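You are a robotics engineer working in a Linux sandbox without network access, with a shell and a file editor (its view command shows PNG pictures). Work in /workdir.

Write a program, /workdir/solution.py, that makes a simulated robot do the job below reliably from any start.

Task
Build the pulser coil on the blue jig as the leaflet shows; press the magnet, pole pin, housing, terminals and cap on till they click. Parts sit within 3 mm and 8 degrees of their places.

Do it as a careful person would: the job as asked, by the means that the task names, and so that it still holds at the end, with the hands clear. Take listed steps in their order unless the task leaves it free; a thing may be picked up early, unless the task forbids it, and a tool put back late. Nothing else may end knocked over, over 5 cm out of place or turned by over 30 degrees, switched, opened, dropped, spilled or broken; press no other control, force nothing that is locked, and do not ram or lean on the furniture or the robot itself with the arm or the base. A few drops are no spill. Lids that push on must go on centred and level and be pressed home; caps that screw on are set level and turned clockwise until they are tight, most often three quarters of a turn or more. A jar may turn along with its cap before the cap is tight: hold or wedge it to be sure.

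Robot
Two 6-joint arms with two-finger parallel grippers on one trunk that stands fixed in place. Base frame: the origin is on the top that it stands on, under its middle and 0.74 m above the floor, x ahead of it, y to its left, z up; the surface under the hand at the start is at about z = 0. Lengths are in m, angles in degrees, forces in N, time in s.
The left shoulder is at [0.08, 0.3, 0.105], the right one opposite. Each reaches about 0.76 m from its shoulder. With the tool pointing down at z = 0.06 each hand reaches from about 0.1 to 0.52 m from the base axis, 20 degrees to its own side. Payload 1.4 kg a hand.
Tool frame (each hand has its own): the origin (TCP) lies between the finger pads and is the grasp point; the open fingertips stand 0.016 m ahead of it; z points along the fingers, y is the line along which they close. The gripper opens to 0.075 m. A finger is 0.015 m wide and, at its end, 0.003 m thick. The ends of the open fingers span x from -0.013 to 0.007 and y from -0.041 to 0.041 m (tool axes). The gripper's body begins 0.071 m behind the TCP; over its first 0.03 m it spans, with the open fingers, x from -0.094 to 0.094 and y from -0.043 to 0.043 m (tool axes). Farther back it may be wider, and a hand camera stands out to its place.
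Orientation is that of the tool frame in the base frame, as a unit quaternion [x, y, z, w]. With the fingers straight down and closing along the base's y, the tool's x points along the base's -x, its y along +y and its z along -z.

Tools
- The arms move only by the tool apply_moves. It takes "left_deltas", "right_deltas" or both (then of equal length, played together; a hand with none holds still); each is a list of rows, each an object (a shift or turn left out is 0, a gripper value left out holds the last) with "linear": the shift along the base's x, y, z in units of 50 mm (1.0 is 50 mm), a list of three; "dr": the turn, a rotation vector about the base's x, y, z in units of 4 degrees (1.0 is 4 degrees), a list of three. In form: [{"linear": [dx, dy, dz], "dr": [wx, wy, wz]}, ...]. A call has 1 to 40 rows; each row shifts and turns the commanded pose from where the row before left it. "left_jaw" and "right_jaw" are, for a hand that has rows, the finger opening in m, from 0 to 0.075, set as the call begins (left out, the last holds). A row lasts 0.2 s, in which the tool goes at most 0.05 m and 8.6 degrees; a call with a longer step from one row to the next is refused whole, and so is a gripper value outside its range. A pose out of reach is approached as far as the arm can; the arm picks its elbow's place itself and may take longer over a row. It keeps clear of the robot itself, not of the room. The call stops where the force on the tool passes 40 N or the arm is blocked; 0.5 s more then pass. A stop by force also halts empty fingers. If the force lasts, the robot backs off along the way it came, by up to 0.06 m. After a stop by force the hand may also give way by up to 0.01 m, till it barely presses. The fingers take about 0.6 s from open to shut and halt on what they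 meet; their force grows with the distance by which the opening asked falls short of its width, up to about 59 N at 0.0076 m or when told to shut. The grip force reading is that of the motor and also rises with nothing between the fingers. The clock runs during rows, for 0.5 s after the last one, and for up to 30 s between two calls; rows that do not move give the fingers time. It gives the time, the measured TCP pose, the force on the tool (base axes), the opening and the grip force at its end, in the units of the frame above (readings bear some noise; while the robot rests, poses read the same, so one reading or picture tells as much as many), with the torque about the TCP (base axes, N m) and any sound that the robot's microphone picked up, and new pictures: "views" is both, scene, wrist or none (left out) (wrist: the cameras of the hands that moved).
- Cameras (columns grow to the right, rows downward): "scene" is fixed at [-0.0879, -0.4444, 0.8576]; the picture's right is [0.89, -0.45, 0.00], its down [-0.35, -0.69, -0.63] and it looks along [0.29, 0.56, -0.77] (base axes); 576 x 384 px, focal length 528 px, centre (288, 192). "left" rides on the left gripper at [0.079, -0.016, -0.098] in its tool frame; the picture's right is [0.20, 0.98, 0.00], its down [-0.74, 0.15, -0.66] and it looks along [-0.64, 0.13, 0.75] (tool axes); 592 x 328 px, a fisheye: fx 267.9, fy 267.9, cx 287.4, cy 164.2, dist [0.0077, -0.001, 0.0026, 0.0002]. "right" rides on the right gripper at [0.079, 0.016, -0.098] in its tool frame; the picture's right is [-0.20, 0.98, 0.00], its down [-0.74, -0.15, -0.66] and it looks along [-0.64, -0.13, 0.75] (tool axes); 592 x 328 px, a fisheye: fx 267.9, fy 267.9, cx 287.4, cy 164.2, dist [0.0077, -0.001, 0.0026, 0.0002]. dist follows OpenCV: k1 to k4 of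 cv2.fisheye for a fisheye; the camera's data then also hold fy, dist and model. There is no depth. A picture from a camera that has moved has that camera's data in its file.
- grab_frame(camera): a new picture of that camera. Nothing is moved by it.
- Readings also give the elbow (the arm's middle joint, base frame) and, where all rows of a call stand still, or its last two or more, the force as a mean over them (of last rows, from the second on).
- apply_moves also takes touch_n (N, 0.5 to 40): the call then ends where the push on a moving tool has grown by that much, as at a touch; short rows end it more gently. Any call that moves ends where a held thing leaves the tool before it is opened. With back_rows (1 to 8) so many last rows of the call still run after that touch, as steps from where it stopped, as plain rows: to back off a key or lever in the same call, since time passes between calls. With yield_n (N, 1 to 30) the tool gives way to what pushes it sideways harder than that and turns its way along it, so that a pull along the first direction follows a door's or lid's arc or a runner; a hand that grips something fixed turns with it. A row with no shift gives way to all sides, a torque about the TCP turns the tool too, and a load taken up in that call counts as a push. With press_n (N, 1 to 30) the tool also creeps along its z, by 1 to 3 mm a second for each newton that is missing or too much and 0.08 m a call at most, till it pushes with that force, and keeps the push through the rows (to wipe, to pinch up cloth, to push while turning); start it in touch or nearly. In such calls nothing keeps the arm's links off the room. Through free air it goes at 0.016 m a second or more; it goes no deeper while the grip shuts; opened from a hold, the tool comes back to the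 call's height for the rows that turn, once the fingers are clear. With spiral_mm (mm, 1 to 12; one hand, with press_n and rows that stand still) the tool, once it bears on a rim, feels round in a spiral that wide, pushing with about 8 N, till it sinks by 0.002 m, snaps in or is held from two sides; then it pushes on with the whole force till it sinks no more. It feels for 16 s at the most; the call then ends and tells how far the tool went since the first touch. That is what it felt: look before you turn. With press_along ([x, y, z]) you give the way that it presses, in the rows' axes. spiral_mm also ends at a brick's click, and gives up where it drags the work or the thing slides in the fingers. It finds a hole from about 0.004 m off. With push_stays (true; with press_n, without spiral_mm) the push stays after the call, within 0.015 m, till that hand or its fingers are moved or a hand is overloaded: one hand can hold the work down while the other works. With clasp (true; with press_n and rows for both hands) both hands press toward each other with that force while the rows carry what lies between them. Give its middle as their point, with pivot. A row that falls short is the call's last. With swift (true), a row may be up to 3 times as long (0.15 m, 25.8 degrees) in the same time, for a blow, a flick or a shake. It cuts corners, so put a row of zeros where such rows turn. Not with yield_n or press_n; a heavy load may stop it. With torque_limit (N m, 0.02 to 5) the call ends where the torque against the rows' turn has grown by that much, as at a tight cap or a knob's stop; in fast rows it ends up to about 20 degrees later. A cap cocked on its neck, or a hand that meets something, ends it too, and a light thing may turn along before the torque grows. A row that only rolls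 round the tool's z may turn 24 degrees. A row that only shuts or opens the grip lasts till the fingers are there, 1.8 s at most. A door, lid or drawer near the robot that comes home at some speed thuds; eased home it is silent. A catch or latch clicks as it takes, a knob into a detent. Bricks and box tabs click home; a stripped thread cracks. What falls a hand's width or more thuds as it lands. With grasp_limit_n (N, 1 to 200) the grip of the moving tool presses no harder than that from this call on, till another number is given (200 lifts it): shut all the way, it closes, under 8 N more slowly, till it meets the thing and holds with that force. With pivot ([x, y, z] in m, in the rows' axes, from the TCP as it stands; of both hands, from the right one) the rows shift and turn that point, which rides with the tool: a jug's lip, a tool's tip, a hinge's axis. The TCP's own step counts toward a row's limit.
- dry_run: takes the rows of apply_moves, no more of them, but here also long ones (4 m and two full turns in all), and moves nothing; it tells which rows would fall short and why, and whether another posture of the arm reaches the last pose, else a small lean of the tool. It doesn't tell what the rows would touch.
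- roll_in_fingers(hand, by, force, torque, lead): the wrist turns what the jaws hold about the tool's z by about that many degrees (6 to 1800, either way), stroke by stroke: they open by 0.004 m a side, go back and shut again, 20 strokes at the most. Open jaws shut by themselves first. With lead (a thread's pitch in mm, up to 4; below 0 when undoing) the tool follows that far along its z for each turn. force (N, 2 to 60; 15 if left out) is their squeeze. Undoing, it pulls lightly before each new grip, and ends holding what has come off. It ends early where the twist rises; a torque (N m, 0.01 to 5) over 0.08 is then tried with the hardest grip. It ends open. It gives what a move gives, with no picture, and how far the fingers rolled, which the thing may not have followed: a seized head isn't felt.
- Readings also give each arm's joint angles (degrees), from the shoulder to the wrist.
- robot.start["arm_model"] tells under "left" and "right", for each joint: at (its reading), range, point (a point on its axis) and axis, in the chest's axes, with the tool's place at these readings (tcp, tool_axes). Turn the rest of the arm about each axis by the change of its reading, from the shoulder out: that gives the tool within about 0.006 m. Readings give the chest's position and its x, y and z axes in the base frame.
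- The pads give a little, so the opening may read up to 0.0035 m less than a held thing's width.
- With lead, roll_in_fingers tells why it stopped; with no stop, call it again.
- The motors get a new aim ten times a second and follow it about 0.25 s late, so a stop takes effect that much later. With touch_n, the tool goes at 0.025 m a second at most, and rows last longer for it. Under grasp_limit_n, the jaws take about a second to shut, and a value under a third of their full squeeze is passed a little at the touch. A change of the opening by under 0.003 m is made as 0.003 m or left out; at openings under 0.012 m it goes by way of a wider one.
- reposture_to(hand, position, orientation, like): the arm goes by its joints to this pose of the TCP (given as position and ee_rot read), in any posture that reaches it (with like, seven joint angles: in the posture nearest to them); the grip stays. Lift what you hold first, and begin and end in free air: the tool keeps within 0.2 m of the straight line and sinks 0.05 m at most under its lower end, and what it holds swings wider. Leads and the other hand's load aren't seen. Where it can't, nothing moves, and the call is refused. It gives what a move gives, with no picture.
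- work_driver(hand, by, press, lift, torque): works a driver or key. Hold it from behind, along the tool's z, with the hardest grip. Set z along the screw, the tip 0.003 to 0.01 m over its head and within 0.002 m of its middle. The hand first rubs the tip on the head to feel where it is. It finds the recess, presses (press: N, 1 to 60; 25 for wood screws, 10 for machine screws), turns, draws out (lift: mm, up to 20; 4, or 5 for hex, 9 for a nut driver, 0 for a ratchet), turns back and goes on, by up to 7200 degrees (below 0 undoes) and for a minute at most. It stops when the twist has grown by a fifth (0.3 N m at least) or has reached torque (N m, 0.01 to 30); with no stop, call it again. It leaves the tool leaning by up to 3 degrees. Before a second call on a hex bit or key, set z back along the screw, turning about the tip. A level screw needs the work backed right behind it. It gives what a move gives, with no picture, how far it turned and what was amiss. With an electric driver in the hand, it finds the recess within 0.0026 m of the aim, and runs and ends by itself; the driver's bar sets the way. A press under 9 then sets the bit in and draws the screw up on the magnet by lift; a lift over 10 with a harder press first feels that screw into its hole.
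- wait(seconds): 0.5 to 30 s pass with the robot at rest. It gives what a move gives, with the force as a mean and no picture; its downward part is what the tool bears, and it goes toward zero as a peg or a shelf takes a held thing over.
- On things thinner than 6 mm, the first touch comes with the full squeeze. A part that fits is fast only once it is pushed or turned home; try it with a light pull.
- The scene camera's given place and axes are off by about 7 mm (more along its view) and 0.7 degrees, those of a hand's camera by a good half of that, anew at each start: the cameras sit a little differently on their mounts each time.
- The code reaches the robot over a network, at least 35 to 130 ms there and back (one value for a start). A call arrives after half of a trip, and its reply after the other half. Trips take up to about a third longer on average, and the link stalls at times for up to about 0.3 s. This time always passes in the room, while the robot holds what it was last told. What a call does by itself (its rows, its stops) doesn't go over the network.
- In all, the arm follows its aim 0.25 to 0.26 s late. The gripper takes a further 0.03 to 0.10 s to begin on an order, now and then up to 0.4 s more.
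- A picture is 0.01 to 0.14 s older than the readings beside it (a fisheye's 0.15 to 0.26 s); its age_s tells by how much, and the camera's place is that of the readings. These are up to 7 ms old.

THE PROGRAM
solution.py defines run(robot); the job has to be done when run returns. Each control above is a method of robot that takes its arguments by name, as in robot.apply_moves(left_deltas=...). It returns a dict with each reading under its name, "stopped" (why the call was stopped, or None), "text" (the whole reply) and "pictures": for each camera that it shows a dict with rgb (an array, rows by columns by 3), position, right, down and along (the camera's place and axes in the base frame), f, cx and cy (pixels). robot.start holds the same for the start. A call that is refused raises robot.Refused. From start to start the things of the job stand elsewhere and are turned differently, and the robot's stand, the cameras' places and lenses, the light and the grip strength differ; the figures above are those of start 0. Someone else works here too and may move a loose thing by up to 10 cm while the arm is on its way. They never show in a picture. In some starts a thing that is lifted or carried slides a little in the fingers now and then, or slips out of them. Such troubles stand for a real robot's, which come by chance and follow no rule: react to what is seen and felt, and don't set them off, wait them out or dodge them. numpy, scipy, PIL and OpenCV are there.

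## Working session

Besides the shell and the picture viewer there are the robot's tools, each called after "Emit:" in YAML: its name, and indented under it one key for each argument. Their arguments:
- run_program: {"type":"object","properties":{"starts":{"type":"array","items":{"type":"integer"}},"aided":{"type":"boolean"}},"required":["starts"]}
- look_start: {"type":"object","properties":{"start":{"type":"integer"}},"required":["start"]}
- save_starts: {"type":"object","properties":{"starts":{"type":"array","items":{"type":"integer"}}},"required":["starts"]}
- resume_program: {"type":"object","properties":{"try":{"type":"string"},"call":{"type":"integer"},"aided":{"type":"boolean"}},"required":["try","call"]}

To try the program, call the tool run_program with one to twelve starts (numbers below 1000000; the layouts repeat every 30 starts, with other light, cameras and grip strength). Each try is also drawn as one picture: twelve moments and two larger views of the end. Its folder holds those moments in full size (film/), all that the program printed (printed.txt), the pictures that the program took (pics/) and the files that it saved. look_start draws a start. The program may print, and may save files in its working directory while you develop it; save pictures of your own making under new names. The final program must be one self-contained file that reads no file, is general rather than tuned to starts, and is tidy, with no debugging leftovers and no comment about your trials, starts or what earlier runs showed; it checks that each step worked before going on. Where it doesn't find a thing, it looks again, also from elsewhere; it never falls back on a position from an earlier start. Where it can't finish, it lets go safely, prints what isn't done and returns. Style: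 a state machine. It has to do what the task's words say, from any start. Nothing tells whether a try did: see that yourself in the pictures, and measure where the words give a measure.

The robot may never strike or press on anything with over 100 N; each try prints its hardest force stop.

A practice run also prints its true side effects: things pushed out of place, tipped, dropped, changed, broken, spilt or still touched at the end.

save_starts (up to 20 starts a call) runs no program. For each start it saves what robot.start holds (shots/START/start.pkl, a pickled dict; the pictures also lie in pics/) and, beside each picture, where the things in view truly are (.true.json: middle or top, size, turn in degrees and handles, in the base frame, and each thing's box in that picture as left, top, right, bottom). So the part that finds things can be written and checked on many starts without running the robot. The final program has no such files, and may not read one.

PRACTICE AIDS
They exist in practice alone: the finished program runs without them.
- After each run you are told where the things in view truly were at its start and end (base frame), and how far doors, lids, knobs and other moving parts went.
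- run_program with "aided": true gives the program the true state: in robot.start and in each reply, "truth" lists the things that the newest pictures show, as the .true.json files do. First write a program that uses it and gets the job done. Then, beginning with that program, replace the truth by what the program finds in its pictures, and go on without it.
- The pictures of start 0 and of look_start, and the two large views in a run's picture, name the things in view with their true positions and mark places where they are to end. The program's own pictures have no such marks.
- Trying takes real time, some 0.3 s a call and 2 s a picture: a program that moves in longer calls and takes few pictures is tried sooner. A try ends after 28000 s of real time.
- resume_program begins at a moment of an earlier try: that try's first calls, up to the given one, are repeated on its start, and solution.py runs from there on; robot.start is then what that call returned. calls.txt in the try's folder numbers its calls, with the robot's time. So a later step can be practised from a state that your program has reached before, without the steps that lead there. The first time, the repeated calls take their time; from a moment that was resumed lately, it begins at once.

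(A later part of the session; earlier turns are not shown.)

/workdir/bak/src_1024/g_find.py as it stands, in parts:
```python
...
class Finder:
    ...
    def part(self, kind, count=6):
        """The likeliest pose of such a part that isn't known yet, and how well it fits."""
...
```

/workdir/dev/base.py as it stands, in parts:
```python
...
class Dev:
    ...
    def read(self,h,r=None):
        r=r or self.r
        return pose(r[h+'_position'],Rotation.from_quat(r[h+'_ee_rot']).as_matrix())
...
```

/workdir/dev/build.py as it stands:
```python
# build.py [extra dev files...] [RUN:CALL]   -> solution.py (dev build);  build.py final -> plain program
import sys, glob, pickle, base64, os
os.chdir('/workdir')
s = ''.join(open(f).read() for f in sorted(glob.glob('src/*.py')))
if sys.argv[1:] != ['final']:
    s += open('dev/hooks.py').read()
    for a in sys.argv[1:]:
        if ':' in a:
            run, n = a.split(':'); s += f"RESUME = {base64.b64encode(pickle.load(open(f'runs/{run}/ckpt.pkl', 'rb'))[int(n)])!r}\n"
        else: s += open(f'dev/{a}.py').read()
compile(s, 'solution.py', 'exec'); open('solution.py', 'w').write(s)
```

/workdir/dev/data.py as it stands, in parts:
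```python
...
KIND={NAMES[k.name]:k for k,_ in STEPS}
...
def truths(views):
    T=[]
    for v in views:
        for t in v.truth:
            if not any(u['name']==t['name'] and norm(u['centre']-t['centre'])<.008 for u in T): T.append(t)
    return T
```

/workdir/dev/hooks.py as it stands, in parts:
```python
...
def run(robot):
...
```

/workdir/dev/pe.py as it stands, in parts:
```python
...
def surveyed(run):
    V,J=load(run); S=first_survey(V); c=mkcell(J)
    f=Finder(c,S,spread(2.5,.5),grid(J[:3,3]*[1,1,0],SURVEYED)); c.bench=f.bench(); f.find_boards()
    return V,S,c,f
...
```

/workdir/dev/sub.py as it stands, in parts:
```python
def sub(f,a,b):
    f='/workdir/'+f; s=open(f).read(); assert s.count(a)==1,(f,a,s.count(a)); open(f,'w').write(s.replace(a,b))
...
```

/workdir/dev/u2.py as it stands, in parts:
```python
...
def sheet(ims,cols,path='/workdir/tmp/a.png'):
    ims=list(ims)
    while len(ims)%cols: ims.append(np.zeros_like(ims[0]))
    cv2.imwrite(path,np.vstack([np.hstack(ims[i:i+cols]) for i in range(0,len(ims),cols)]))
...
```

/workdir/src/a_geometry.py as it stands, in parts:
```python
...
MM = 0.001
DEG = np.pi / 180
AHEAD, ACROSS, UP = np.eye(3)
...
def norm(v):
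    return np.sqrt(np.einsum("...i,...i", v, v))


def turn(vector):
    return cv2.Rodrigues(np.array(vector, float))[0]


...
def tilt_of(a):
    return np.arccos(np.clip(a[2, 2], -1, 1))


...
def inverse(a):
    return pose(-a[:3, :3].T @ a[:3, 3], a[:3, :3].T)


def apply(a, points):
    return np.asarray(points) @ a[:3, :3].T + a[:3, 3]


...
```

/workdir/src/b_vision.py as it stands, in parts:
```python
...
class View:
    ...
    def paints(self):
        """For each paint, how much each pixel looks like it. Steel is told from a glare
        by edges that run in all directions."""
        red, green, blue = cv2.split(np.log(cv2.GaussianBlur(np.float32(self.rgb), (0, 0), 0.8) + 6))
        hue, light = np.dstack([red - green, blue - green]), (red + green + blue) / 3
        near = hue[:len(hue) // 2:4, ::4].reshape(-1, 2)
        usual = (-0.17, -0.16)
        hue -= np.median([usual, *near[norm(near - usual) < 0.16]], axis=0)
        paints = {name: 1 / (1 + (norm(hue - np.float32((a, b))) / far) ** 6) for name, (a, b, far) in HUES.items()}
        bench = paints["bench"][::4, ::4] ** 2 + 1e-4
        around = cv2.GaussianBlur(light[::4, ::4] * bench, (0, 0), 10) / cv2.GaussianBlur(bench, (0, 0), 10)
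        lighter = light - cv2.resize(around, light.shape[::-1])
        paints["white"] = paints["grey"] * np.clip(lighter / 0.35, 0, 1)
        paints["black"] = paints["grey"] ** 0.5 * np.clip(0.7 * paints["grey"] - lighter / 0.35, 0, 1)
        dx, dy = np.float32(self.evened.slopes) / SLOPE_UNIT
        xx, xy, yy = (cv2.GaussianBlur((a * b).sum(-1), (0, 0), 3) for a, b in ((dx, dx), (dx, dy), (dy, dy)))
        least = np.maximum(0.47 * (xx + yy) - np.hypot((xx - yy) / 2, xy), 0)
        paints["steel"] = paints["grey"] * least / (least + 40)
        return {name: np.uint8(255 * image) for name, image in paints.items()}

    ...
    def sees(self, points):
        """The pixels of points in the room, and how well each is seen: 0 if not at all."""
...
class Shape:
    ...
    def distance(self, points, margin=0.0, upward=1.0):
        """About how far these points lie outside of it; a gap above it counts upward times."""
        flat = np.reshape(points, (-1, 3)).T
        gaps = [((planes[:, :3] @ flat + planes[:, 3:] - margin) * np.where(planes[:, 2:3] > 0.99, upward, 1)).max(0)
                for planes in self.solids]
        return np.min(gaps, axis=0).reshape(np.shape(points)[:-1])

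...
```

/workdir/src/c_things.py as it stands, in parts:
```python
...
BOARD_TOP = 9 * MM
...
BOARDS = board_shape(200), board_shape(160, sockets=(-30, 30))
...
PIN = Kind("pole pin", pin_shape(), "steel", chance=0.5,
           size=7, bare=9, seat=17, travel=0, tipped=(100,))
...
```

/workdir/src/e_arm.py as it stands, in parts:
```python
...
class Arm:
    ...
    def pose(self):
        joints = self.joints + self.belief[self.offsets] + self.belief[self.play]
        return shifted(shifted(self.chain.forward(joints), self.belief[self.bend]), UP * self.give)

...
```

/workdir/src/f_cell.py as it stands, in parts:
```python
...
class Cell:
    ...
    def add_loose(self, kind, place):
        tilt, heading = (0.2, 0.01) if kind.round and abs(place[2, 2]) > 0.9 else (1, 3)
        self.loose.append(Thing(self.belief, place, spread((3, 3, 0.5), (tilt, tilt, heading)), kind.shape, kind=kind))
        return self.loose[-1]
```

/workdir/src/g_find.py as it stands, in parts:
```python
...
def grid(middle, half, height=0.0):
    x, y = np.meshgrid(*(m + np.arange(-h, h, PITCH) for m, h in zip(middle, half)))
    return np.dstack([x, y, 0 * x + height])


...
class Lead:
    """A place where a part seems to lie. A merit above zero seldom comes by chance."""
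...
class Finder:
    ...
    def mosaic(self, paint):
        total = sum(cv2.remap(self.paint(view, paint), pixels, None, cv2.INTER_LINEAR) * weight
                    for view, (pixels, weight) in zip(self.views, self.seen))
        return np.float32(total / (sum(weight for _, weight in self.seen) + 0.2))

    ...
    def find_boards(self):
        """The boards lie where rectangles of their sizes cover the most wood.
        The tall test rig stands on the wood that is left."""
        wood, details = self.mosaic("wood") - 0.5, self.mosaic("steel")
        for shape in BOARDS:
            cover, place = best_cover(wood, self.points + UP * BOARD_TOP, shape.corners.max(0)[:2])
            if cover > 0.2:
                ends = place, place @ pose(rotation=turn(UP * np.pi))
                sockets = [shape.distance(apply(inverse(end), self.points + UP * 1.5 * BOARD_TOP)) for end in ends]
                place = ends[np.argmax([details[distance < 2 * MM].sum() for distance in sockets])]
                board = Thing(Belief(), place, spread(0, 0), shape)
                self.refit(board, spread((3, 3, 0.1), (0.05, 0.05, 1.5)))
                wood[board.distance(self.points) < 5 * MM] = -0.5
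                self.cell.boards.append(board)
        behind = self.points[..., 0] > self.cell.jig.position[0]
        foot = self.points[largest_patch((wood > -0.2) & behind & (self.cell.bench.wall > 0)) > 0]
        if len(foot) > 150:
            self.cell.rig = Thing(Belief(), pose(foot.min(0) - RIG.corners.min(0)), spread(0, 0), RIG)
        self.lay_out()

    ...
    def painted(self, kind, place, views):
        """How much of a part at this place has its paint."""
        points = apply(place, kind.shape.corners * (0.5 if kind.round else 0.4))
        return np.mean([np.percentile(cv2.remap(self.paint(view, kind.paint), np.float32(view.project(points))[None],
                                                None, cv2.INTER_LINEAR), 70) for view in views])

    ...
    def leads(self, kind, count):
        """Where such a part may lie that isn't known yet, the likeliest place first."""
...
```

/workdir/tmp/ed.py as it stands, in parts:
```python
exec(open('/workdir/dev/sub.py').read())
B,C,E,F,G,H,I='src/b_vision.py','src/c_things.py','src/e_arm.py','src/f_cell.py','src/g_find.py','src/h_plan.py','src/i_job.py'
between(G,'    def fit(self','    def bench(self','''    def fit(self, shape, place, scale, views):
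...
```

```bash
cd /workdir && cat tmp/t6.py; echo ------; cat tmp/t9.py; echo -----; cat dev/data.py; ls runs | tr '\n' ' '; diff bak/src_018/g_find.py src/g_find.py | head -220
```

```text
import sys; runs=sys.argv[1:]; sys.argv=['x']
exec(open('/workdir/dev/pe.py').read())
def job(run):
    V,S,c,f=surveyed(run); T=truths(S); ims=[]
    for t in T:
        if t['name'] in KIND and t['name']!='pole pin': c.add_loose(KIND[t['name']],pose(t['centre'],turn(UP*t['yaw']*DEG)@turn(AHEAD*t['tilt']*DEG)))
    ts=[t['centre'] for t in T if t['name']=='pole pin']; print(run,[(t-c.jig.position)*1e3 for t in ts], [(t['name'],(t['centre']-ts[0])*1e3) for t in T if 0<norm(t['centre']-ts[0])<.05])
    for i,p in enumerate(f.candidates(PIN,15)):
        d=norm((p-ts[0])[:2]); print(i,(p-c.jig.position*[1,1,0])*1e3,round(d*1e3),end=' | ')
        if d<.025:
            views=f.best_views(p+PIN.shape.corners[::7]+UP*PIN.height/2,3)
            gl=sorted([f.glance(PIN,pl,views[:2]) for pl in f.poses_at(PIN,p)],key=lambda g:-g[0])
            print('\n',[(round(s*100),round(tilt_of(pl)/DEG),round(bearing(pl[:3,2])/DEG),round(f.judged(PIN,pl,views).merit*100)) for s,pl in gl])
            ims+=[tile(v,PIN,gl[0][1],f'{run[-2:]} {v.n}') for v in views]
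    m=f.mosaic('steel'); ix=c.bench.index(ts[0]); ims.append(cv2.resize(cv2.cvtColor(np.uint8(255*np.clip(m[ix[0]-20:ix[0]+20,ix[1]-20:ix[1]+20]*1.5,0,1)),8),(160,160)))
    print(); return ims
with Pool(2) as P: sheet(sum(P.map(job,runs),[]),8)
------
import sys; runs=sys.argv[1:]; sys.argv=['x']
exec(open('/workdir/dev/pe.py').read())
def job(run):
    V,S,c,f=surveyed(run); T=truths(S); ims=[]
    for kind in (CAP,TERMINAL,TERMINAL,BRACKET,HOUSING,BOBBIN,MAGNET,PIN):
        L=f.leads(kind,5)
        if kind is PIN or '!!' in judge(kind,L,T) and kind in(CAP,BOBBIN):
            for l in L[:2]:
                if l.merit>-.09: ims+=[tile(v,kind,l.place,f'{run[-2:]} {kind.name[:3]} {l.merit*100:.0f} v{v.n}') for v in (f.best_views(apply(l.place,kind.shape.corners[::7]),3)*3)[:3]]
        if L and L[0].merit>Lead.LIKELY: c.add_loose(kind,L[0].place)
    return ims
with Pool(2) as P: sheet(sum(P.map(job,runs),[]),9)
-----
exec(open('/workdir/dev/u2.py').read())
RUNS=[f'014_start{n}' for n in (31,34,35,37,43,44,45,47,49,50,55,59)]
NAMES = {'bracket': 'coil bracket', 'magnet': 'round magnet', 'pole pin': 'pole pin', 'bobbin': 'wound bobbin', 'housing': 'coil housing', 'terminal': 'green terminal', 'cap': 'red pole cap'}
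KIND={NAMES[k.name]:k for k,_ in STEPS}
def load(run):
    L=loadlog(run); V,J=pickle.load(open(f'/workdir/runs/{run}/views.pkl','rb')); out=[]
    yp=min([t for e in L for t in e[2].get('truth') or [] if t['name']=='yellow plug'],key=lambda t:t['centre'][1],default=None)
    off=(J[:3,3]-[yp['centre'][0]-.061,yp['centre'][1]-.322,0])*[1,1,0] if yp else 0
    for n,p,w,tool,state,kind in V:
        (h,pic),=L[n][2]['pictures'].items(); v=View(pic); v.pose=p; v.blockers=[(finger_shape(round(w*1e3,1)),tool,.8*MM)]
        v.n,v.state,v.kind,v.hand=n,state,kind,h
        v.truth=[dict(t,centre=np.array(t['centre'])+off) for t in L[n][2].get('truth') or [] if 'size' in t and 'yaw' in t]; out.append(v)
    return out,J
def truths(views):
    T=[]
    for v in views:
        for t in v.truth:
            if not any(u['name']==t['name'] and norm(u['centre']-t['centre'])<.008 for u in T): T.append(t)
    return T
003_start14 004_start0 005_start0 005_start22 005_start3 006_start14 006_start21 006_start25 007_start22 007_start24 008_start0 008_start22 008_start24 008_start9 009_start9 010_start33 010_start36 010_start41 011_start33 011_start36 011_start41 012_start33 013_start36 014_start31 014_start34 014_start35 014_start37 014_start43 014_start44 014_start45 014_start47 014_start49 014_start50 014_start55 014_start59 015_start14 015_start17 015_start2 015_start5 015_start6 015_start7 016_start5 017_start65 018_start61 018_start64 018_start66 018_start71 018_start74 018_start75 018_start79 018_start80 018_start85 018_start89 49d48
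<         self.origin, self.top = origin, top > walled
52c51
<         self.wall = before - behind
---
>         self.origin, self.wall, self.top = origin, before - behind, (top > 0) & (before > 5 * MM)
63c62
<         return 0.87 * self.wall[self.index(points)] + 0.5 * points[..., 2]
---
>         return 0.87 * self.wall[self.index(points - AHEAD * 0.5 * points[..., 2:])]
93c92
<     SHIFTS = np.array([s for s in product(range(-6, 7), repeat=2) if norm(s) < 6.5]) * 1.6 * MM
---
>     SHIFTS = np.array([s for s in product(range(-8, 9), repeat=2) if norm(s) < 8.5]) * 1.6 * MM
105c104
<         return np.max([(thing.distance(points * [1, 1, 0] + UP * 8 * MM) < 0) * thing.position[2]
---
>         return np.max([(thing.distance(points * [1, 1, 0] + UP * 2 * MM) < 0) * thing.position[2]
107a107,110
>     def is_plain(self, points):
>         """Whether these points are off the leaflet and the strap, which are as grey as some parts."""
>         return (self.cell.bench.wall_distance(points) > 5 * MM) & (self.cell.strap.distance(points * [1, 1, 0]) > 3 * MM)
> 
126,127c129,131
<         rays = unit(np.array([view.pose[:3, 3] for view in self.views]) - points.mean(0))
<         best = []
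---
>         eyes = np.array([view.pose[:3, 3] for view in self.views])
>         merits *= self.cell.bench.wall_distance(np.linspace(eyes, points.mean(0), 20)).min(0) > 0
>         rays, best = unit(eyes - points.mean(0)), []
133,134c137,138
<     def fit(self, shape, place, scale, views, align=False):
<         """A shape fitted to these views, and how well it fits them. It may align the views, too."""
---
>     def fit(self, shape, place, scale, views):
>         """A shape fitted to these views, how well it fits them, and the cameras' poses that suit it."""
139,140d142
<         for camera, view in zip(cameras, views * align):
<             view.pose = camera.pose()
142c144,145
<         return thing, 0.3 + gain / sum(0.4 + 0.6 * each.share if each else 1 for each in found)
---
>         merit = 0.3 + gain / sum(0.4 + 0.6 * each.share if each else 1 for each in found)
>         return thing, merit - 0.07 * (len(views) == 1), [camera.pose() for camera in cameras]
175c178,181
<             board.place = self.fit(board.shape, board.place, scale, views, align=True)[0].pose()
---
>             fitted, _, cameras = self.fit(board.shape, board.place, scale, views)
>             board.place = fitted.pose()
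>             for view, camera in zip(views, cameras):
>                 view.pose = camera
180a187
>         paint *= np.float32(0.3 + 0.7 * self.is_plain(self.points))
210c217
<             shifts = self.SHIFTS * view.focal / norm(local[:3, 3]) * (1 if kind.round else 1.4)
---
>             shifts = self.SHIFTS * view.focal / norm(local[:3, 3])
214,215c221,223
<         middle = np.median(spots, axis=0)
<         return np.mean(scores) - 0.01 * norm(spots - middle).mean() / self.doubt[0], pose(middle, place[:3, :3])
---
>         place = pose(np.median(spots, axis=0), place[:3, :3])
>         discord = 0.01 * norm(spots - place[:3, 3]).mean() / self.doubt[0]
>         return np.mean(scores) - discord + (self.stands_out(kind, place, views) if kind is PIN else 0), place
222a231,242
>     def stands_out(self, kind, place, views):
>         """The merit of a grey part at this place for being greyer than what lies around it."""
>         points, back = grid(place[:2, 3], [kind.radius + 0.03] * 2, kind.shape.lowest(place) - MM), inverse(place)
>         plain, contrasts = self.is_plain(points), []
>         for view in views:
>             pixels, seen = view.sees(points)
>             grey = cv2.remap(self.paint(view, "grey"), pixels, None, cv2.INTER_LINEAR)
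>             part, fringe, around = (kind.shape.hides(apply(back, view.pose[:3, 3]), apply(back, points), margin * MM)
>                                     & plain & (seen > 0) for margin in (0, 2, 7))
>             contrasts.append(np.subtract(*(grey[area].sum() / (area.sum() + 8) for area in (part, around & ~fringe))))
>         return 0.3 * min(np.mean(contrasts) - 0.38, 0.2)
> 
230c250
<         for level in (0, 3 * MM, 7 * MM, BOARD_TOP, JIG_TOP):
---
>         for level in (0, STRAP_TOP, BOLT_TOP, BOARD_TOP, JIG_TOP):
262c282
<         part, merit = self.fit(kind.shape, place, scale, views)
---
>         part, merit, cameras = self.fit(kind.shape, place, scale, views)
266c286,290
<                 part, merit = self.fit(kind.shape, sides[index], scale, views)
---
>                 part, merit, cameras = self.fit(kind.shape, sides[index], scale, views)
>         views = [view.moved_to(camera) for view, camera in zip(views, cameras)]
>         merit += min(self.painted(kind, part.pose(), views) - 0.4, 0)
>         if kind.paint not in HUES:
>             merit += self.stands_out(kind, part.pose(), views)
268c292
<         merit += min(self.painted(kind, place, views) - 0.4, 0) - 0.02 * (place[2, 2] < 0.5) - 0.004 * misfit
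---
>         merit -= 0.02 * (place[2, 2] < 0.5) + 0.004 * misfit
275c299
<         for point in self.candidates(kind, count * (3 if kind is PIN else 1)):
---
>         for point in self.candidates(kind, count * (2 if kind is PIN else 1)):
```

```bash
cd /workdir && cat > tmp/t10.py <<'EOF'
import sys; runs=sys.argv[1:]; sys.argv=['x']
exec(open('/workdir/dev/pe.py').read())
def job(run):
    V,S,c,f=surveyed(run); T=truths(S); out=[]
    for t in T:
        if t['name'] in KIND and t['name']!='pole pin': c.add_loose(KIND[t['name']],pose(t['centre'],turn(UP*t['yaw']*DEG)@turn(AHEAD*t['tilt']*DEG)))
    tp=[t for t in T if t['name']=='pole pin'][0]
    rec={}
    for nm in ('fit','painted','stands_out','settled'):
        def mk(nm,o):
            def g(*a,**k):
                r=o(*a,**k); rec[nm]=r[1] if nm=='fit' else r[0] if nm=='settled' else r; return r
            return g
        setattr(f,nm,mk(nm,getattr(f,nm)))
    oj=f.judged; R=[]
    def j(kind,place,views):
        l=oj(kind,place,views); R.append((l.merit,norm((l.place[:3,3]-tp['centre'])[:2]),tilt_of(l.place)/DEG,dict(rec),len(views))); return l
    f.judged=j; Lead.SURE=9
    f.leads(PIN,5)
    def s(r): return f"{r[0]*100:4.0f} d{r[1]*1e3:3.0f} t{r[2]:3.0f} fit{r[3]['fit']*100:3.0f} p{r[3]['painted']*100:3.0f} so{r[3]['stands_out']*100:3.0f} mis{r[3]['settled']:3.0f} v{r[4]}"
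    tr=[r for r in R if r[1]<.015 and abs(r[2]-tp['tilt'])<20]; ju=[r for r in R if r[1]>.02]
    k=lambda r:r[0]
    return f"{run[-2:]} T: {s(max(tr,key=k)) if tr else None}   J: {s(max(ju,key=k)) if ju else None}"
with Pool(2) as P:
    for r in P.imap(job,[x.split('/')[-1] for r in runs for x in sorted(glob.glob('/workdir/runs/'+r))]): print(r,flush=True)
EOF
time python3 tmp/t10.py '01[4578]_*'
```

```text
31 T:    3 d  1 t  0 fit 60 p 35 so -2 mis  0 v2   J:   -5 d 67 t100 fit 47 p 95 so -0 mis  0 v1
34 T:   17 d  1 t  0 fit 62 p 71 so  5 mis  0 v3   J:   -5 d385 t100 fit 46 p 92 so  0 mis  0 v1
35 T:    9 d  4 t  0 fit 61 p 42 so -1 mis  0 v3   J:  -10 d622 t100 fit 44 p 81 so -1 mis  0 v1
37 T:  -12 d  2 t  0 fit 61 p 15 so  2 mis  0 v3   J:  -11 d280 t100 fit 43 p 79 so -1 mis  0 v3
43 T:   17 d  2 t  0 fit 63 p 55 so  3 mis  0 v3   J:  -20 d309 t100 fit 37 p 62 so -5 mis  0 v1
44 T:   -4 d  4 t  0 fit 64 p 23 so -0 mis  0 v3   J:  -20 d261 t100 fit 36 p 47 so -3 mis  0 v1
45 T:   15 d  6 t  0 fit 61 p 59 so  4 mis  0 v3   J:    5 d343 t100 fit 57 p 73 so  0 mis  0 v1
47 T:    7 d  6 t100 fit 58 p 55 so  0 mis  0 v3   J:  -16 d483 t100 fit 45 p 79 so -9 mis  0 v3
49 T:  -10 d  2 t  0 fit 61 p 17 so  2 mis  0 v3   J:  -11 d269 t100 fit 46 p 63 so -6 mis  0 v1
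50 T:   -9 d  3 t  0 fit 60 p 21 so  0 mis  0 v3   J:  -14 d387 t  0 fit 37 p 55 so -1 mis  0 v3
55 T:    6 d  3 t100 fit 52 p 73 so  6 mis  0 v3   J:   -6 d325 t100 fit 50 p 77 so -4 mis  0 v1
59 T:    2 d  4 t100 fit 55 p 71 so -1 mis  0 v3   J:  -10 d196 t100 fit 50 p 80 so -8 mis  0 v3
14 T:    1 d  4 t  0 fit 65 p 27 so -1 mis  0 v3   J:  -19 d 94 t100 fit 40 p 62 so -6 mis  1 v3
17 T:   11 d  7 t100 fit 62 p 54 so  1 mis  0 v3   J:  -22 d315 t100 fit 36 p 57 so -5 mis  5 v3
t2 T:    5 d  6 t  0 fit 57 p 37 so  1 mis  0 v3   J:  -19 d207 t100 fit 44 p 64 so-11 mis  0 v3
t5 T:    4 d  5 t  0 fit 53 p 47 so  1 mis  0 v3   J:   -4 d616 t100 fit 43 p 59 so  5 mis  0 v1
t6 T:    4 d  6 t  0 fit 51 p 56 so  3 mis  0 v3   J:  -20 d254 t100 fit 39 p 58 so -6 mis  4 v3
t7 T:   -6 d  0 t  0 fit 57 p 25 so  2 mis  0 v3   J:  -23 d258 t100 fit 39 p 61 so-10 mis  0 v1
65 T:    7 d  8 t  0 fit 56 p 54 so  1 mis  0 v3   J:  -15 d239 t100 fit 42 p 80 so -5 mis  1 v3
61 T:    0 d  2 t  0 fit 58 p 33 so -1 mis  0 v3   J:  -12 d358 t100 fit 46 p 86 so -6 mis  0 v1
64 T:   13 d  1 t  0 fit 60 p 44 so  3 mis  0 v3   J:   -4 d386 t100 fit 46 p 88 so  2 mis  0 v1
66 T:    9 d  6 t  0 fit 57 p 72 so  2 mis  0 v3   J:  -18 d526 t100 fit 39 p 49 so -4 mis  0 v3
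71 T:   11 d  2 t  0 fit 62 p 37 so  1 mis  0 v3   J:  -10 d 87 t100 fit 45 p 41 so -1 mis  3 v3
74 T:   11 d  6 t  0 fit 65 p 37 so  0 mis  0 v3   J:  -19 d227 t100 fit 40 p 61 so -5 mis  7 v3
75 T:    9 d  8 t  0 fit 54 p 73 so  5 mis  0 v3   J:  -10 d148 t100 fit 50 p 87 so -9 mis  0 v1
79 T:   -1 d  3 t  0 fit 57 p 30 so  2 mis  0 v3   J:   -6 d313 t100 fit 48 p 80 so -1 mis  0 v3
80 T:    4 d  2 t  0 fit 58 p 34 so  1 mis  0 v3   J:  -17 d188 t100 fit 45 p 57 so -7 mis  7 v3
85 T:    1 d  2 t100 fit 48 p 62 so  5 mis  0 v3   J:  -11 d272 t  0 fit 38 p 59 so  2 mis  0 v2
89 T:   13 d  1 t100 fit 65 p 72 so -1 mis  0 v3   J:  -19 d144 t100 fit 38 p 43 so -2 mis  7 v3
real	3m14.646s
user	6m11.693s
sys	0m2.789s
```

```bash
cd /workdir && grep -n -B3 -A3 '"steel"' bak/src_018/b_vision.py; cat dev/sub.py; cat > tmp/t11.py <<'EOF'
import sys; runs=sys.argv[1:]; sys.argv=['x']
exec(open('/workdir/dev/pe.py').read())
def job(run):
    V,S,c,f=surveyed(run); b=[b for b in c.boards if b.shape is BOARDS[1]][0]; d=f.mosaic('steel'); place=b.pose()
    ends = place, place @ pose(rotation=turn(UP * np.pi))
    so=[b.shape.distance(apply(inverse(end), f.points + UP * 1.5 * BOARD_TOP)) for end in ends]
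    P=apply(place,grid((0,0),(.09,.075))); tot=0; w=0
    for v in S:
        px,s=v.sees(P); s=s**3; tot=tot+cv2.remap(v.rgb,px,None,1)*s[...,None]; w=w+s[...,None]
    im=cv2.resize(np.uint8(tot/(w+1e-6)),(160,160)); cv2.putText(im,run[-2:]+' %.0f %.0f'%tuple(d[x<2*MM].sum() for x in so),(2,11),0,.4,(255,255,255)); return im
with Pool(2) as P: sheet(P.map(job,[x.split('/')[-1] for r in runs for x in sorted(glob.glob('/workdir/runs/'+r))]),8)
EOF
time python3 tmp/t11.py '01[4578]_*'
```

```text
52-        dx, dy = np.float32(self.evened.slopes) / SLOPE_UNIT
53-        xx, xy, yy = (cv2.GaussianBlur((a * b).sum(-1), (0, 0), 3) for a, b in ((dx, dx), (dx, dy), (dy, dy)))
54-        least = np.maximum(0.47 * (xx + yy) - np.hypot((xx - yy) / 2, xy), 0)
55:        paints["steel"] = least / (least + 40)
56-        return {name: np.uint8(255 * image) for name, image in paints.items()}
57-
58-    @cached_property
def sub(f,a,b):
    f='/workdir/'+f; s=open(f).read(); assert s.count(a)==1,(f,a,s.count(a)); open(f,'w').write(s.replace(a,b))
def between(f,a,z,b):
    f='/workdir/'+f; s=open(f).read(); assert s.count(a)==1,(f,a,s.count(a)); i=s.index(a); j=s.index(z,i+len(a)); open(f,'w').write(s[:i]+b+s[j:])
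real	1m12.277s
user	2m15.064s
sys	0m3.185s
```

View /workdir/tmp/a.png

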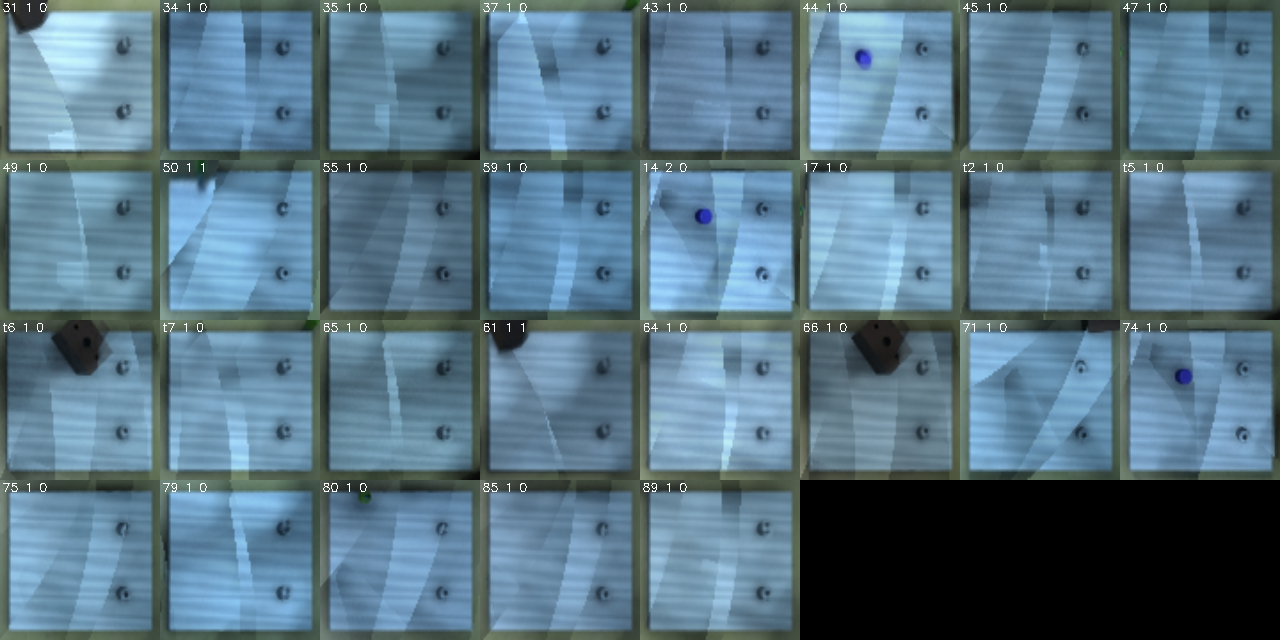

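```bash
cd /workdir && python3 - <<'EOF'
exec(open('dev/sub.py').read())
sub('src/b_vision.py','''        paints["steel"] = paints["grey"] * least / (least + 40)
''','''        paints["detail"] = least / (least + 40)
        paints["steel"] = paints["grey"] * paints["detail"]
''')
sub('src/g_find.py','self.mosaic("wood") - 0.5, self.mosaic("steel")','self.mosaic("wood") - 0.5, self.mosaic("detail")')
sub('src/g_find.py','''        merit += min(self.painted(kind, part.pose(), views) - 0.4, 0)
''','''        if kind is not PIN:
            merit += min(self.painted(kind, part.pose(), views) - 0.4, 0)
''')
EOF
sed -i "s/mosaic('steel')/mosaic('detail')/" tmp/t11.py
time python3 dev/pe.py close,pol '01[4578]_*'
```

```text
31 7s pol 20
34 9s pol 10
35 7s pol 18/-4
37 6s pol 14
43 6s pol 12
44 7s pol 11
45 6s pol 12
47 6s pol 5 [ 5. -0.  0.] t100/100 h83
49 7s pol 10
50 6s pol 10
55 7s pol 7 [-1.  1.  0.] t100/99 h177
59 5s pol 12 [-1.  1.  0.] t100/100 h-7
14 5s pol 18
17 11s pol 12 [ 7. -0.  0.] t100/100 h83 | pol 16 [ 9. -0.  0.] t100/100 h85 | pol 13
t2 24s pol 6 | pol 3 | pol 8
t5 4s 
t6 7s pol 3 | pol 6
t7 8s pol 9
65 16s pol 6 | pol 12 | pol 7 | pol 7
61 7s pol 7
64 7s pol 15
66 6s pol 12
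71 17s pol 10
74 4s pol 16
75 6s pol 15 | pol 17
79 14s pol 8
80 8s pol 9
85 24s pol -2 [-2. -1.  0.] t100/99 h179 | pol 1 [-1.  0.  0.] t100/99 h177
89 39s pol 5 [-2.  2.  0.] t100/100 h-2 | pol 2 [-0. -3.  0.] t100/100 h-68 | pol 4 [-0. -3.  0.] t100/100 h-68 | pol 7/-8 [-2. -3.  0.] t100/100 h-48 | pol 5/-4 [-3. -2.  0.] t100/100 h-48 | pol 6 [ 3. -6.  0.] t100/100 h-20 | pol 2 [ 3. -6.  0.] t100/100 h-17 | pol 7
real	2m33.469s
user	4m41.966s
sys	0m2.863s
```

```bash
cd /workdir && python3 dev/pe.py close,cap 018_start79 014_start49; python3 dev/build.py aid && timeout 500 python3 dev/fake.py 011_start33 | tail -5; python3 dev/build.py && cp -r src bak/src_019 && cat dev/hooks.py && cat dev/s dev/q
```

```text
79 7s cap 31 | cap 38 | cap 37 | cap 41
49 5s cap 41
The coil is built.


import pickle, time, traceback
np.set_printoptions(precision=1, suppress=True, linewidth=170)
U = np.r_[[1e3] * 3, [57.3] * 3]
class Recorder:
    def __init__(self, robot):
        self.robot, self.start, self.Refused = robot, robot.start, robot.Refused
        self.file = open('log.pkl', 'wb'); pickle.dump(('start', {}, dict(robot.start)), self.file); self.truth = robot.start.get('truth'); self.n = 0; self.t0 = time.time(); self.all = list(self.truth or [])
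    def __getattr__(self, name):
        def f(**kw):
            if self.n > 800 or time.time() - self.t0 > 2100: raise RuntimeError('dev cap')
            r = getattr(self.robot, name)(**kw)
            self.n += 1
            if not isinstance(self.robot, Replay): pickle.dump((name, kw, dict(r)), self.file); self.file.flush()
            if r.get('truth') and r.get('pictures'):
                self.truth = r['truth']
                self.all = [t for t in self.all if not any(u['name'] == t['name'] and (('terminal' not in t['name'] and 'plug' not in t['name']) or norm(np.subtract(u['centre'], t['centre'])) < .01) for u in self.truth)] + self.truth
            extra = [l for l in r['text'].split('\n') if not l.startswith(('left_', 'right_', 'chest', 'clock', 'stops so far', 'pictures')) and 'joints allow' not in l]
            if extra and (name != 'dry_run' or 'short by' in r['text']) and name != 'grab_frame': dbg('    ##', name, r.get('stopped') or '', ' | '.join(extra)[:300 if name != 'dry_run' else 120])
            return r
        return f
def readlog(path):
    f = open(path, 'rb'); L = pickle.load(f)
    if isinstance(L, list): return L
    L = [L]
    with suppress(EOFError, pickle.UnpicklingError):
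        while True: L.append(pickle.load(f))
    return L
class Replay:
    class Refused(Exception): pass
    class End(BaseException): pass
    def __init__(self, path):
        self.log = readlog(path); self.start = self.log[0][2]; self.i = 0
    def __getattr__(self, name):
        def f(**kw):
            self.i += 1
            if self.i >= len(self.log) or self.log[self.i][0] != name: raise Replay.End(f'{self.i} {name}')
            return self.log[self.i][2]
        return f
REC = JOB = None; LINES = []; SHOTS = []; LAST = [None]; VIEWS = []
def dbg(*a):
    LINES.append(f'[{REC.n}] ' + ' '.join(f'{x:.2f}' if isinstance(x, float) else ' '.join(str(x).split(' ')) for x in a))
NAMES = {'bracket': 'coil bracket', 'magnet': 'round magnet', 'pole pin': 'pole pin', 'bobbin': 'wound bobbin', 'housing': 'coil housing', 'terminal': 'green terminal', 'cap': 'red pole cap'}
def truth_of(kind, near):
    c = [t for t in REC.truth or [] if t['name'] == NAMES[kind.name]]
    return min(c, key=lambda t: norm(t['centre'] - near)) if c else None
def true_jig():
    yp = min([t for t in REC.all if t['name'] == 'yellow plug'], key=lambda t: t['centre'][1])['centre']
    return np.array([yp[0] - .061, yp[1] - .322, JIG_TOP])
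_match = match
def match(view, shape, expected, ways, blockers, *a, **k):
    m = _match(view, shape, expected, ways, blockers, *a, **k)
    LAST[0] = (m, expected, blockers)
    return m
_photo = Cell.photo
def photo(self, arm):
    v = _photo(self, arm); v.n = REC.n; VIEWS.append([v.n, v.pose, arm.opening, inverse(arm.camera.local()), STATE[0], JOB.kind.name if len(self.built) < 8 else ''])
    return v
Cell.photo = photo
_sight = Cell.sight
def sight(self, arm, view, thing, *a, **k):
    r = _sight(self, arm, view, thing, *a, **k)
    m, e, bl = LAST[0]; VIEWS[-1][1] = view.pose
    name = thing.kind.name if thing.kind else 'jig' if thing is self.jig else 'fingers'
    if m:
        s = ''
        if thing.kind:
            p = thing.pose(); t = truth_of(thing.kind, p[:3, 3]); j = self.jig.pose()[:3, 3]
            s = f' at {(p[:3, 3] - j * [1, 1, 0]) * 1e3} tilt {tilt_of(p) / DEG:.1f}' + (f" true {(t['centre'] - true_jig() * [1, 1, 0]) * 1e3} {t['tilt']}" if t else '')
        dbg(f'  {arm.name[0]} see', name, 'ok' if r else 'NO', f'sc {m.score:.2f} sh {m.share:.2f} su {m.surprise:.0f}', gap(view.pose @ e, view.pose @ m.place) * U, s)
        SHOTS.append((REC.n, getattr(view, 'n', 0), arm.name, name, bool(r), m.score, Outline(view, thing.shape, m.place, bl).at.astype(np.float32), m.place))
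    else: dbg(f'  {arm.name[0]} see', name, 'out of view')
    return r
Cell.sight = sight
STATE = ['']
def _wrap(cls, name, after=None, before=None):
    f = getattr(cls, name)
    def g(self, *a, **k):
        if before: before(self, *a, **k)
        try: r = f(self, *a, **k)
        except Setback as s:
            if before: dbg('!!! setback', s)
            raise
        if after: after(self, r, *a, **k)
        return r
    setattr(cls, name, g)
import io, zlib, base64
CKPT = {}; RESUME = None
class _P(pickle.Pickler):
    def persistent_id(self, o):
        if o is REC: return ('g', 'REC')
        if isinstance(o, type) and globals().get(o.__name__) is o and o.__module__ == __name__: return ('g', o.__name__)
        for i, (k, _) in enumerate(STEPS):
            if o is k: return ('k', i)
            if o is k.shape: return ('s', i)
        if isinstance(o, Shape): return ('j', 0) if o is JIG else ('g', 'STRAP') if o is STRAP else ('g', 'RIG') if o is RIG else ('b', BOARDS.index(o)) if o in BOARDS else ('f', 0)
class _U(pickle.Unpickler):
    def persistent_load(self, p):
        return globals()[p[1]] if p[0] == 'g' else STEPS[p[1]][0] if p[0] == 'k' else STEPS[p[1]][0].shape if p[0] == 's' else JIG if p[0] == 'j' else BOARDS[p[1]] if p[0] == 'b' else finger_shape(20)
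def _save(n):
    b = io.BytesIO(); _P(b).dump((n, JOB, REC.all)); CKPT[REC.n] = zlib.compress(b.getvalue())
def _enter(n):
    def f(self):
        if n == STATE[0] == 'INSERT': return
        STATE[0] = n; _save(n); dbg('==', n, self.kind.name if len(self.cell.built) < 8 else '', f'cpu {time.process_time():.0f}')
    return f
def _state(tag):
    j = JOB; a = j.arm
    dbg('   ', tag, 'off', j.off_seat() * U, 'F', a.force, 'lag', (gap(a.reading, a.aim) * U)[:3], 'w', a.opening * 1e3)
def install():
    for s in State:
        if hasattr(Job, s.name.lower()): _wrap(Job, s.name.lower(), before=_enter(s.name))
    _wrap(Arm, 'lower', lambda s, r, *a: _state('lowered') if STATE[0] not in ('GRASP', 'SET_DOWN') else dbg('    floor', r, 'tips', apply(s.pose(), FINGERTIP)[:, 2] * 1e3, s.force, s.lag * 1e3))
    _wrap(Job, 'check_grip', lambda s, r: STATE[0] == 'GRASP' and dbg('    grip', s.arm.opening * 1e3, s.arm.value('gripper_force'), '' if s.arm.held else gap(s.part.pose() @ s.plan.grip, s.arm.pose()) * U))
    _wrap(Arm, 'push', lambda s, r, j, p, f: _state(f'push {f}'))
    _wrap(Finder, 'leads', lambda s, r, k, c: r and r[0].merit > -.12 and dbg('    lead', k.name, *[f'{l.merit:.2f} {((l.place[:3, 3] - JOB.cell.jig.position * [1, 1, 0]) * 1e3).round()} t{tilt_of(l.place) / DEG:.0f}' + (f' h{bearing(l.place[:3, 2]) / DEG:.0f}' if l.place[2, 2] < .5 else '') for l in r[:3] if l.merit > -.12]))
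    _wrap(Finder, 'find_boards', lambda s, r: dbg('    boards', len(s.cell.boards), 'rig', s.cell.rig and ((apply(s.cell.rig.pose(), s.cell.rig.shape.corners[[0, -1]]) - s.cell.jig.position)[:, :2].ravel() * 1e3).round()))
    _wrap(Planner, 'best', lambda s, p: dbg('  plan', p.arm.name, 'at', s.place[:3, 3] * 1e3, 'tilt', round(tilt_of(s.place) / DEG), 'lean', round(np.arcsin((s.place @ p.grip)[2, 0]) / DEG), 'heading', round(bearing((s.place @ p.grip)[:3, 1]) / DEG - 90), 'w', round(p.width * 1e3), round(p.opening * 1e3), 'cost', float(p.cost), 'risk', float(s.risk(s.place @ p.grip, p.width, p.opening)),
        *(('seat heading', round(bearing((s.seat @ p.hold)[:3, 1]) / DEG - 90)) if p.hold is not None else ('spot', p.spot[:3, 3] * 1e3, round(np.arcsin(p.spot[2, 0]) / DEG)))))
def run(robot):
    global REC, JOB
    REC = Recorder(robot); t0 = time.time(); install()
    try:
        if RESUME:
            n, JOB, REC.all = _U(io.BytesIO(zlib.decompress(base64.b64decode(RESUME)))).load()
            for a in JOB.cell.arms: a.fingers.shape = a.finger_shape()
            JOB.find_jig = lambda: (JOB.__dict__.pop('find_jig'), State[n])[1]
        else: JOB = Job(REC)
        JOB.run()
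    except Exception: dbg(traceback.format_exc()); print(LINES[-1][-300:])
    finally:
        dbg(f'real {time.time() - t0:.0f} s cpu {time.process_time():.0f}')
        pickle.dump(CKPT, open('ckpt.pkl', 'wb'))
        pickle.dump(SHOTS, open('shots.pkl', 'wb')); pickle.dump((VIEWS, JOB.cell.jig and JOB.cell.jig.pose()), open('views.pkl', 'wb')); open('dbg.txt', 'w').write('\n'.join(LINES) + '\n')
#!/bin/bash
# dev/s RUN : state/setback overview in one line
/workdir/dev/d $1 400 | grep "^\[[0-9]*\] \(==\|!!!\)" | grep -v "RELEASE\|CHECK\|RECOVER" | sed 's/ cpu.*//; s/\] == /:/; s/\] !!! setback/!/; s/^\[//; s/INSPECT/I/; s/GRASP.*/G/; s/CARRY.*/C/; s/INSERT.*/N/; s/PRESS.*/P/; s/SET_DOWN.*/D/; s/SURVEY.*/SURVEY/' | tr '\n' ' '; echo
#!/bin/bash
# dev/q RUN a b [exclude]: compact log
/workdir/dev/r $1 $2 $3 "${4:-xxx}" 300 | sed -E 's/ (ok|NO) sc ([0-9.]+) su ([0-9]+) \[[^]]*\]/ \1 \2/; s/ tilt / t/; s/(off \[[^ ]+ [^ ]+ [^ ]+) [^]]*\] F \[[^ ]+ [^ ]+ ([^]]*)\]/\1] F\2/; s/ w [0-9.]+//; s/ [lr] see / /; s/\. / /g; s/\.\]/]/g' | cut -c1-170
```

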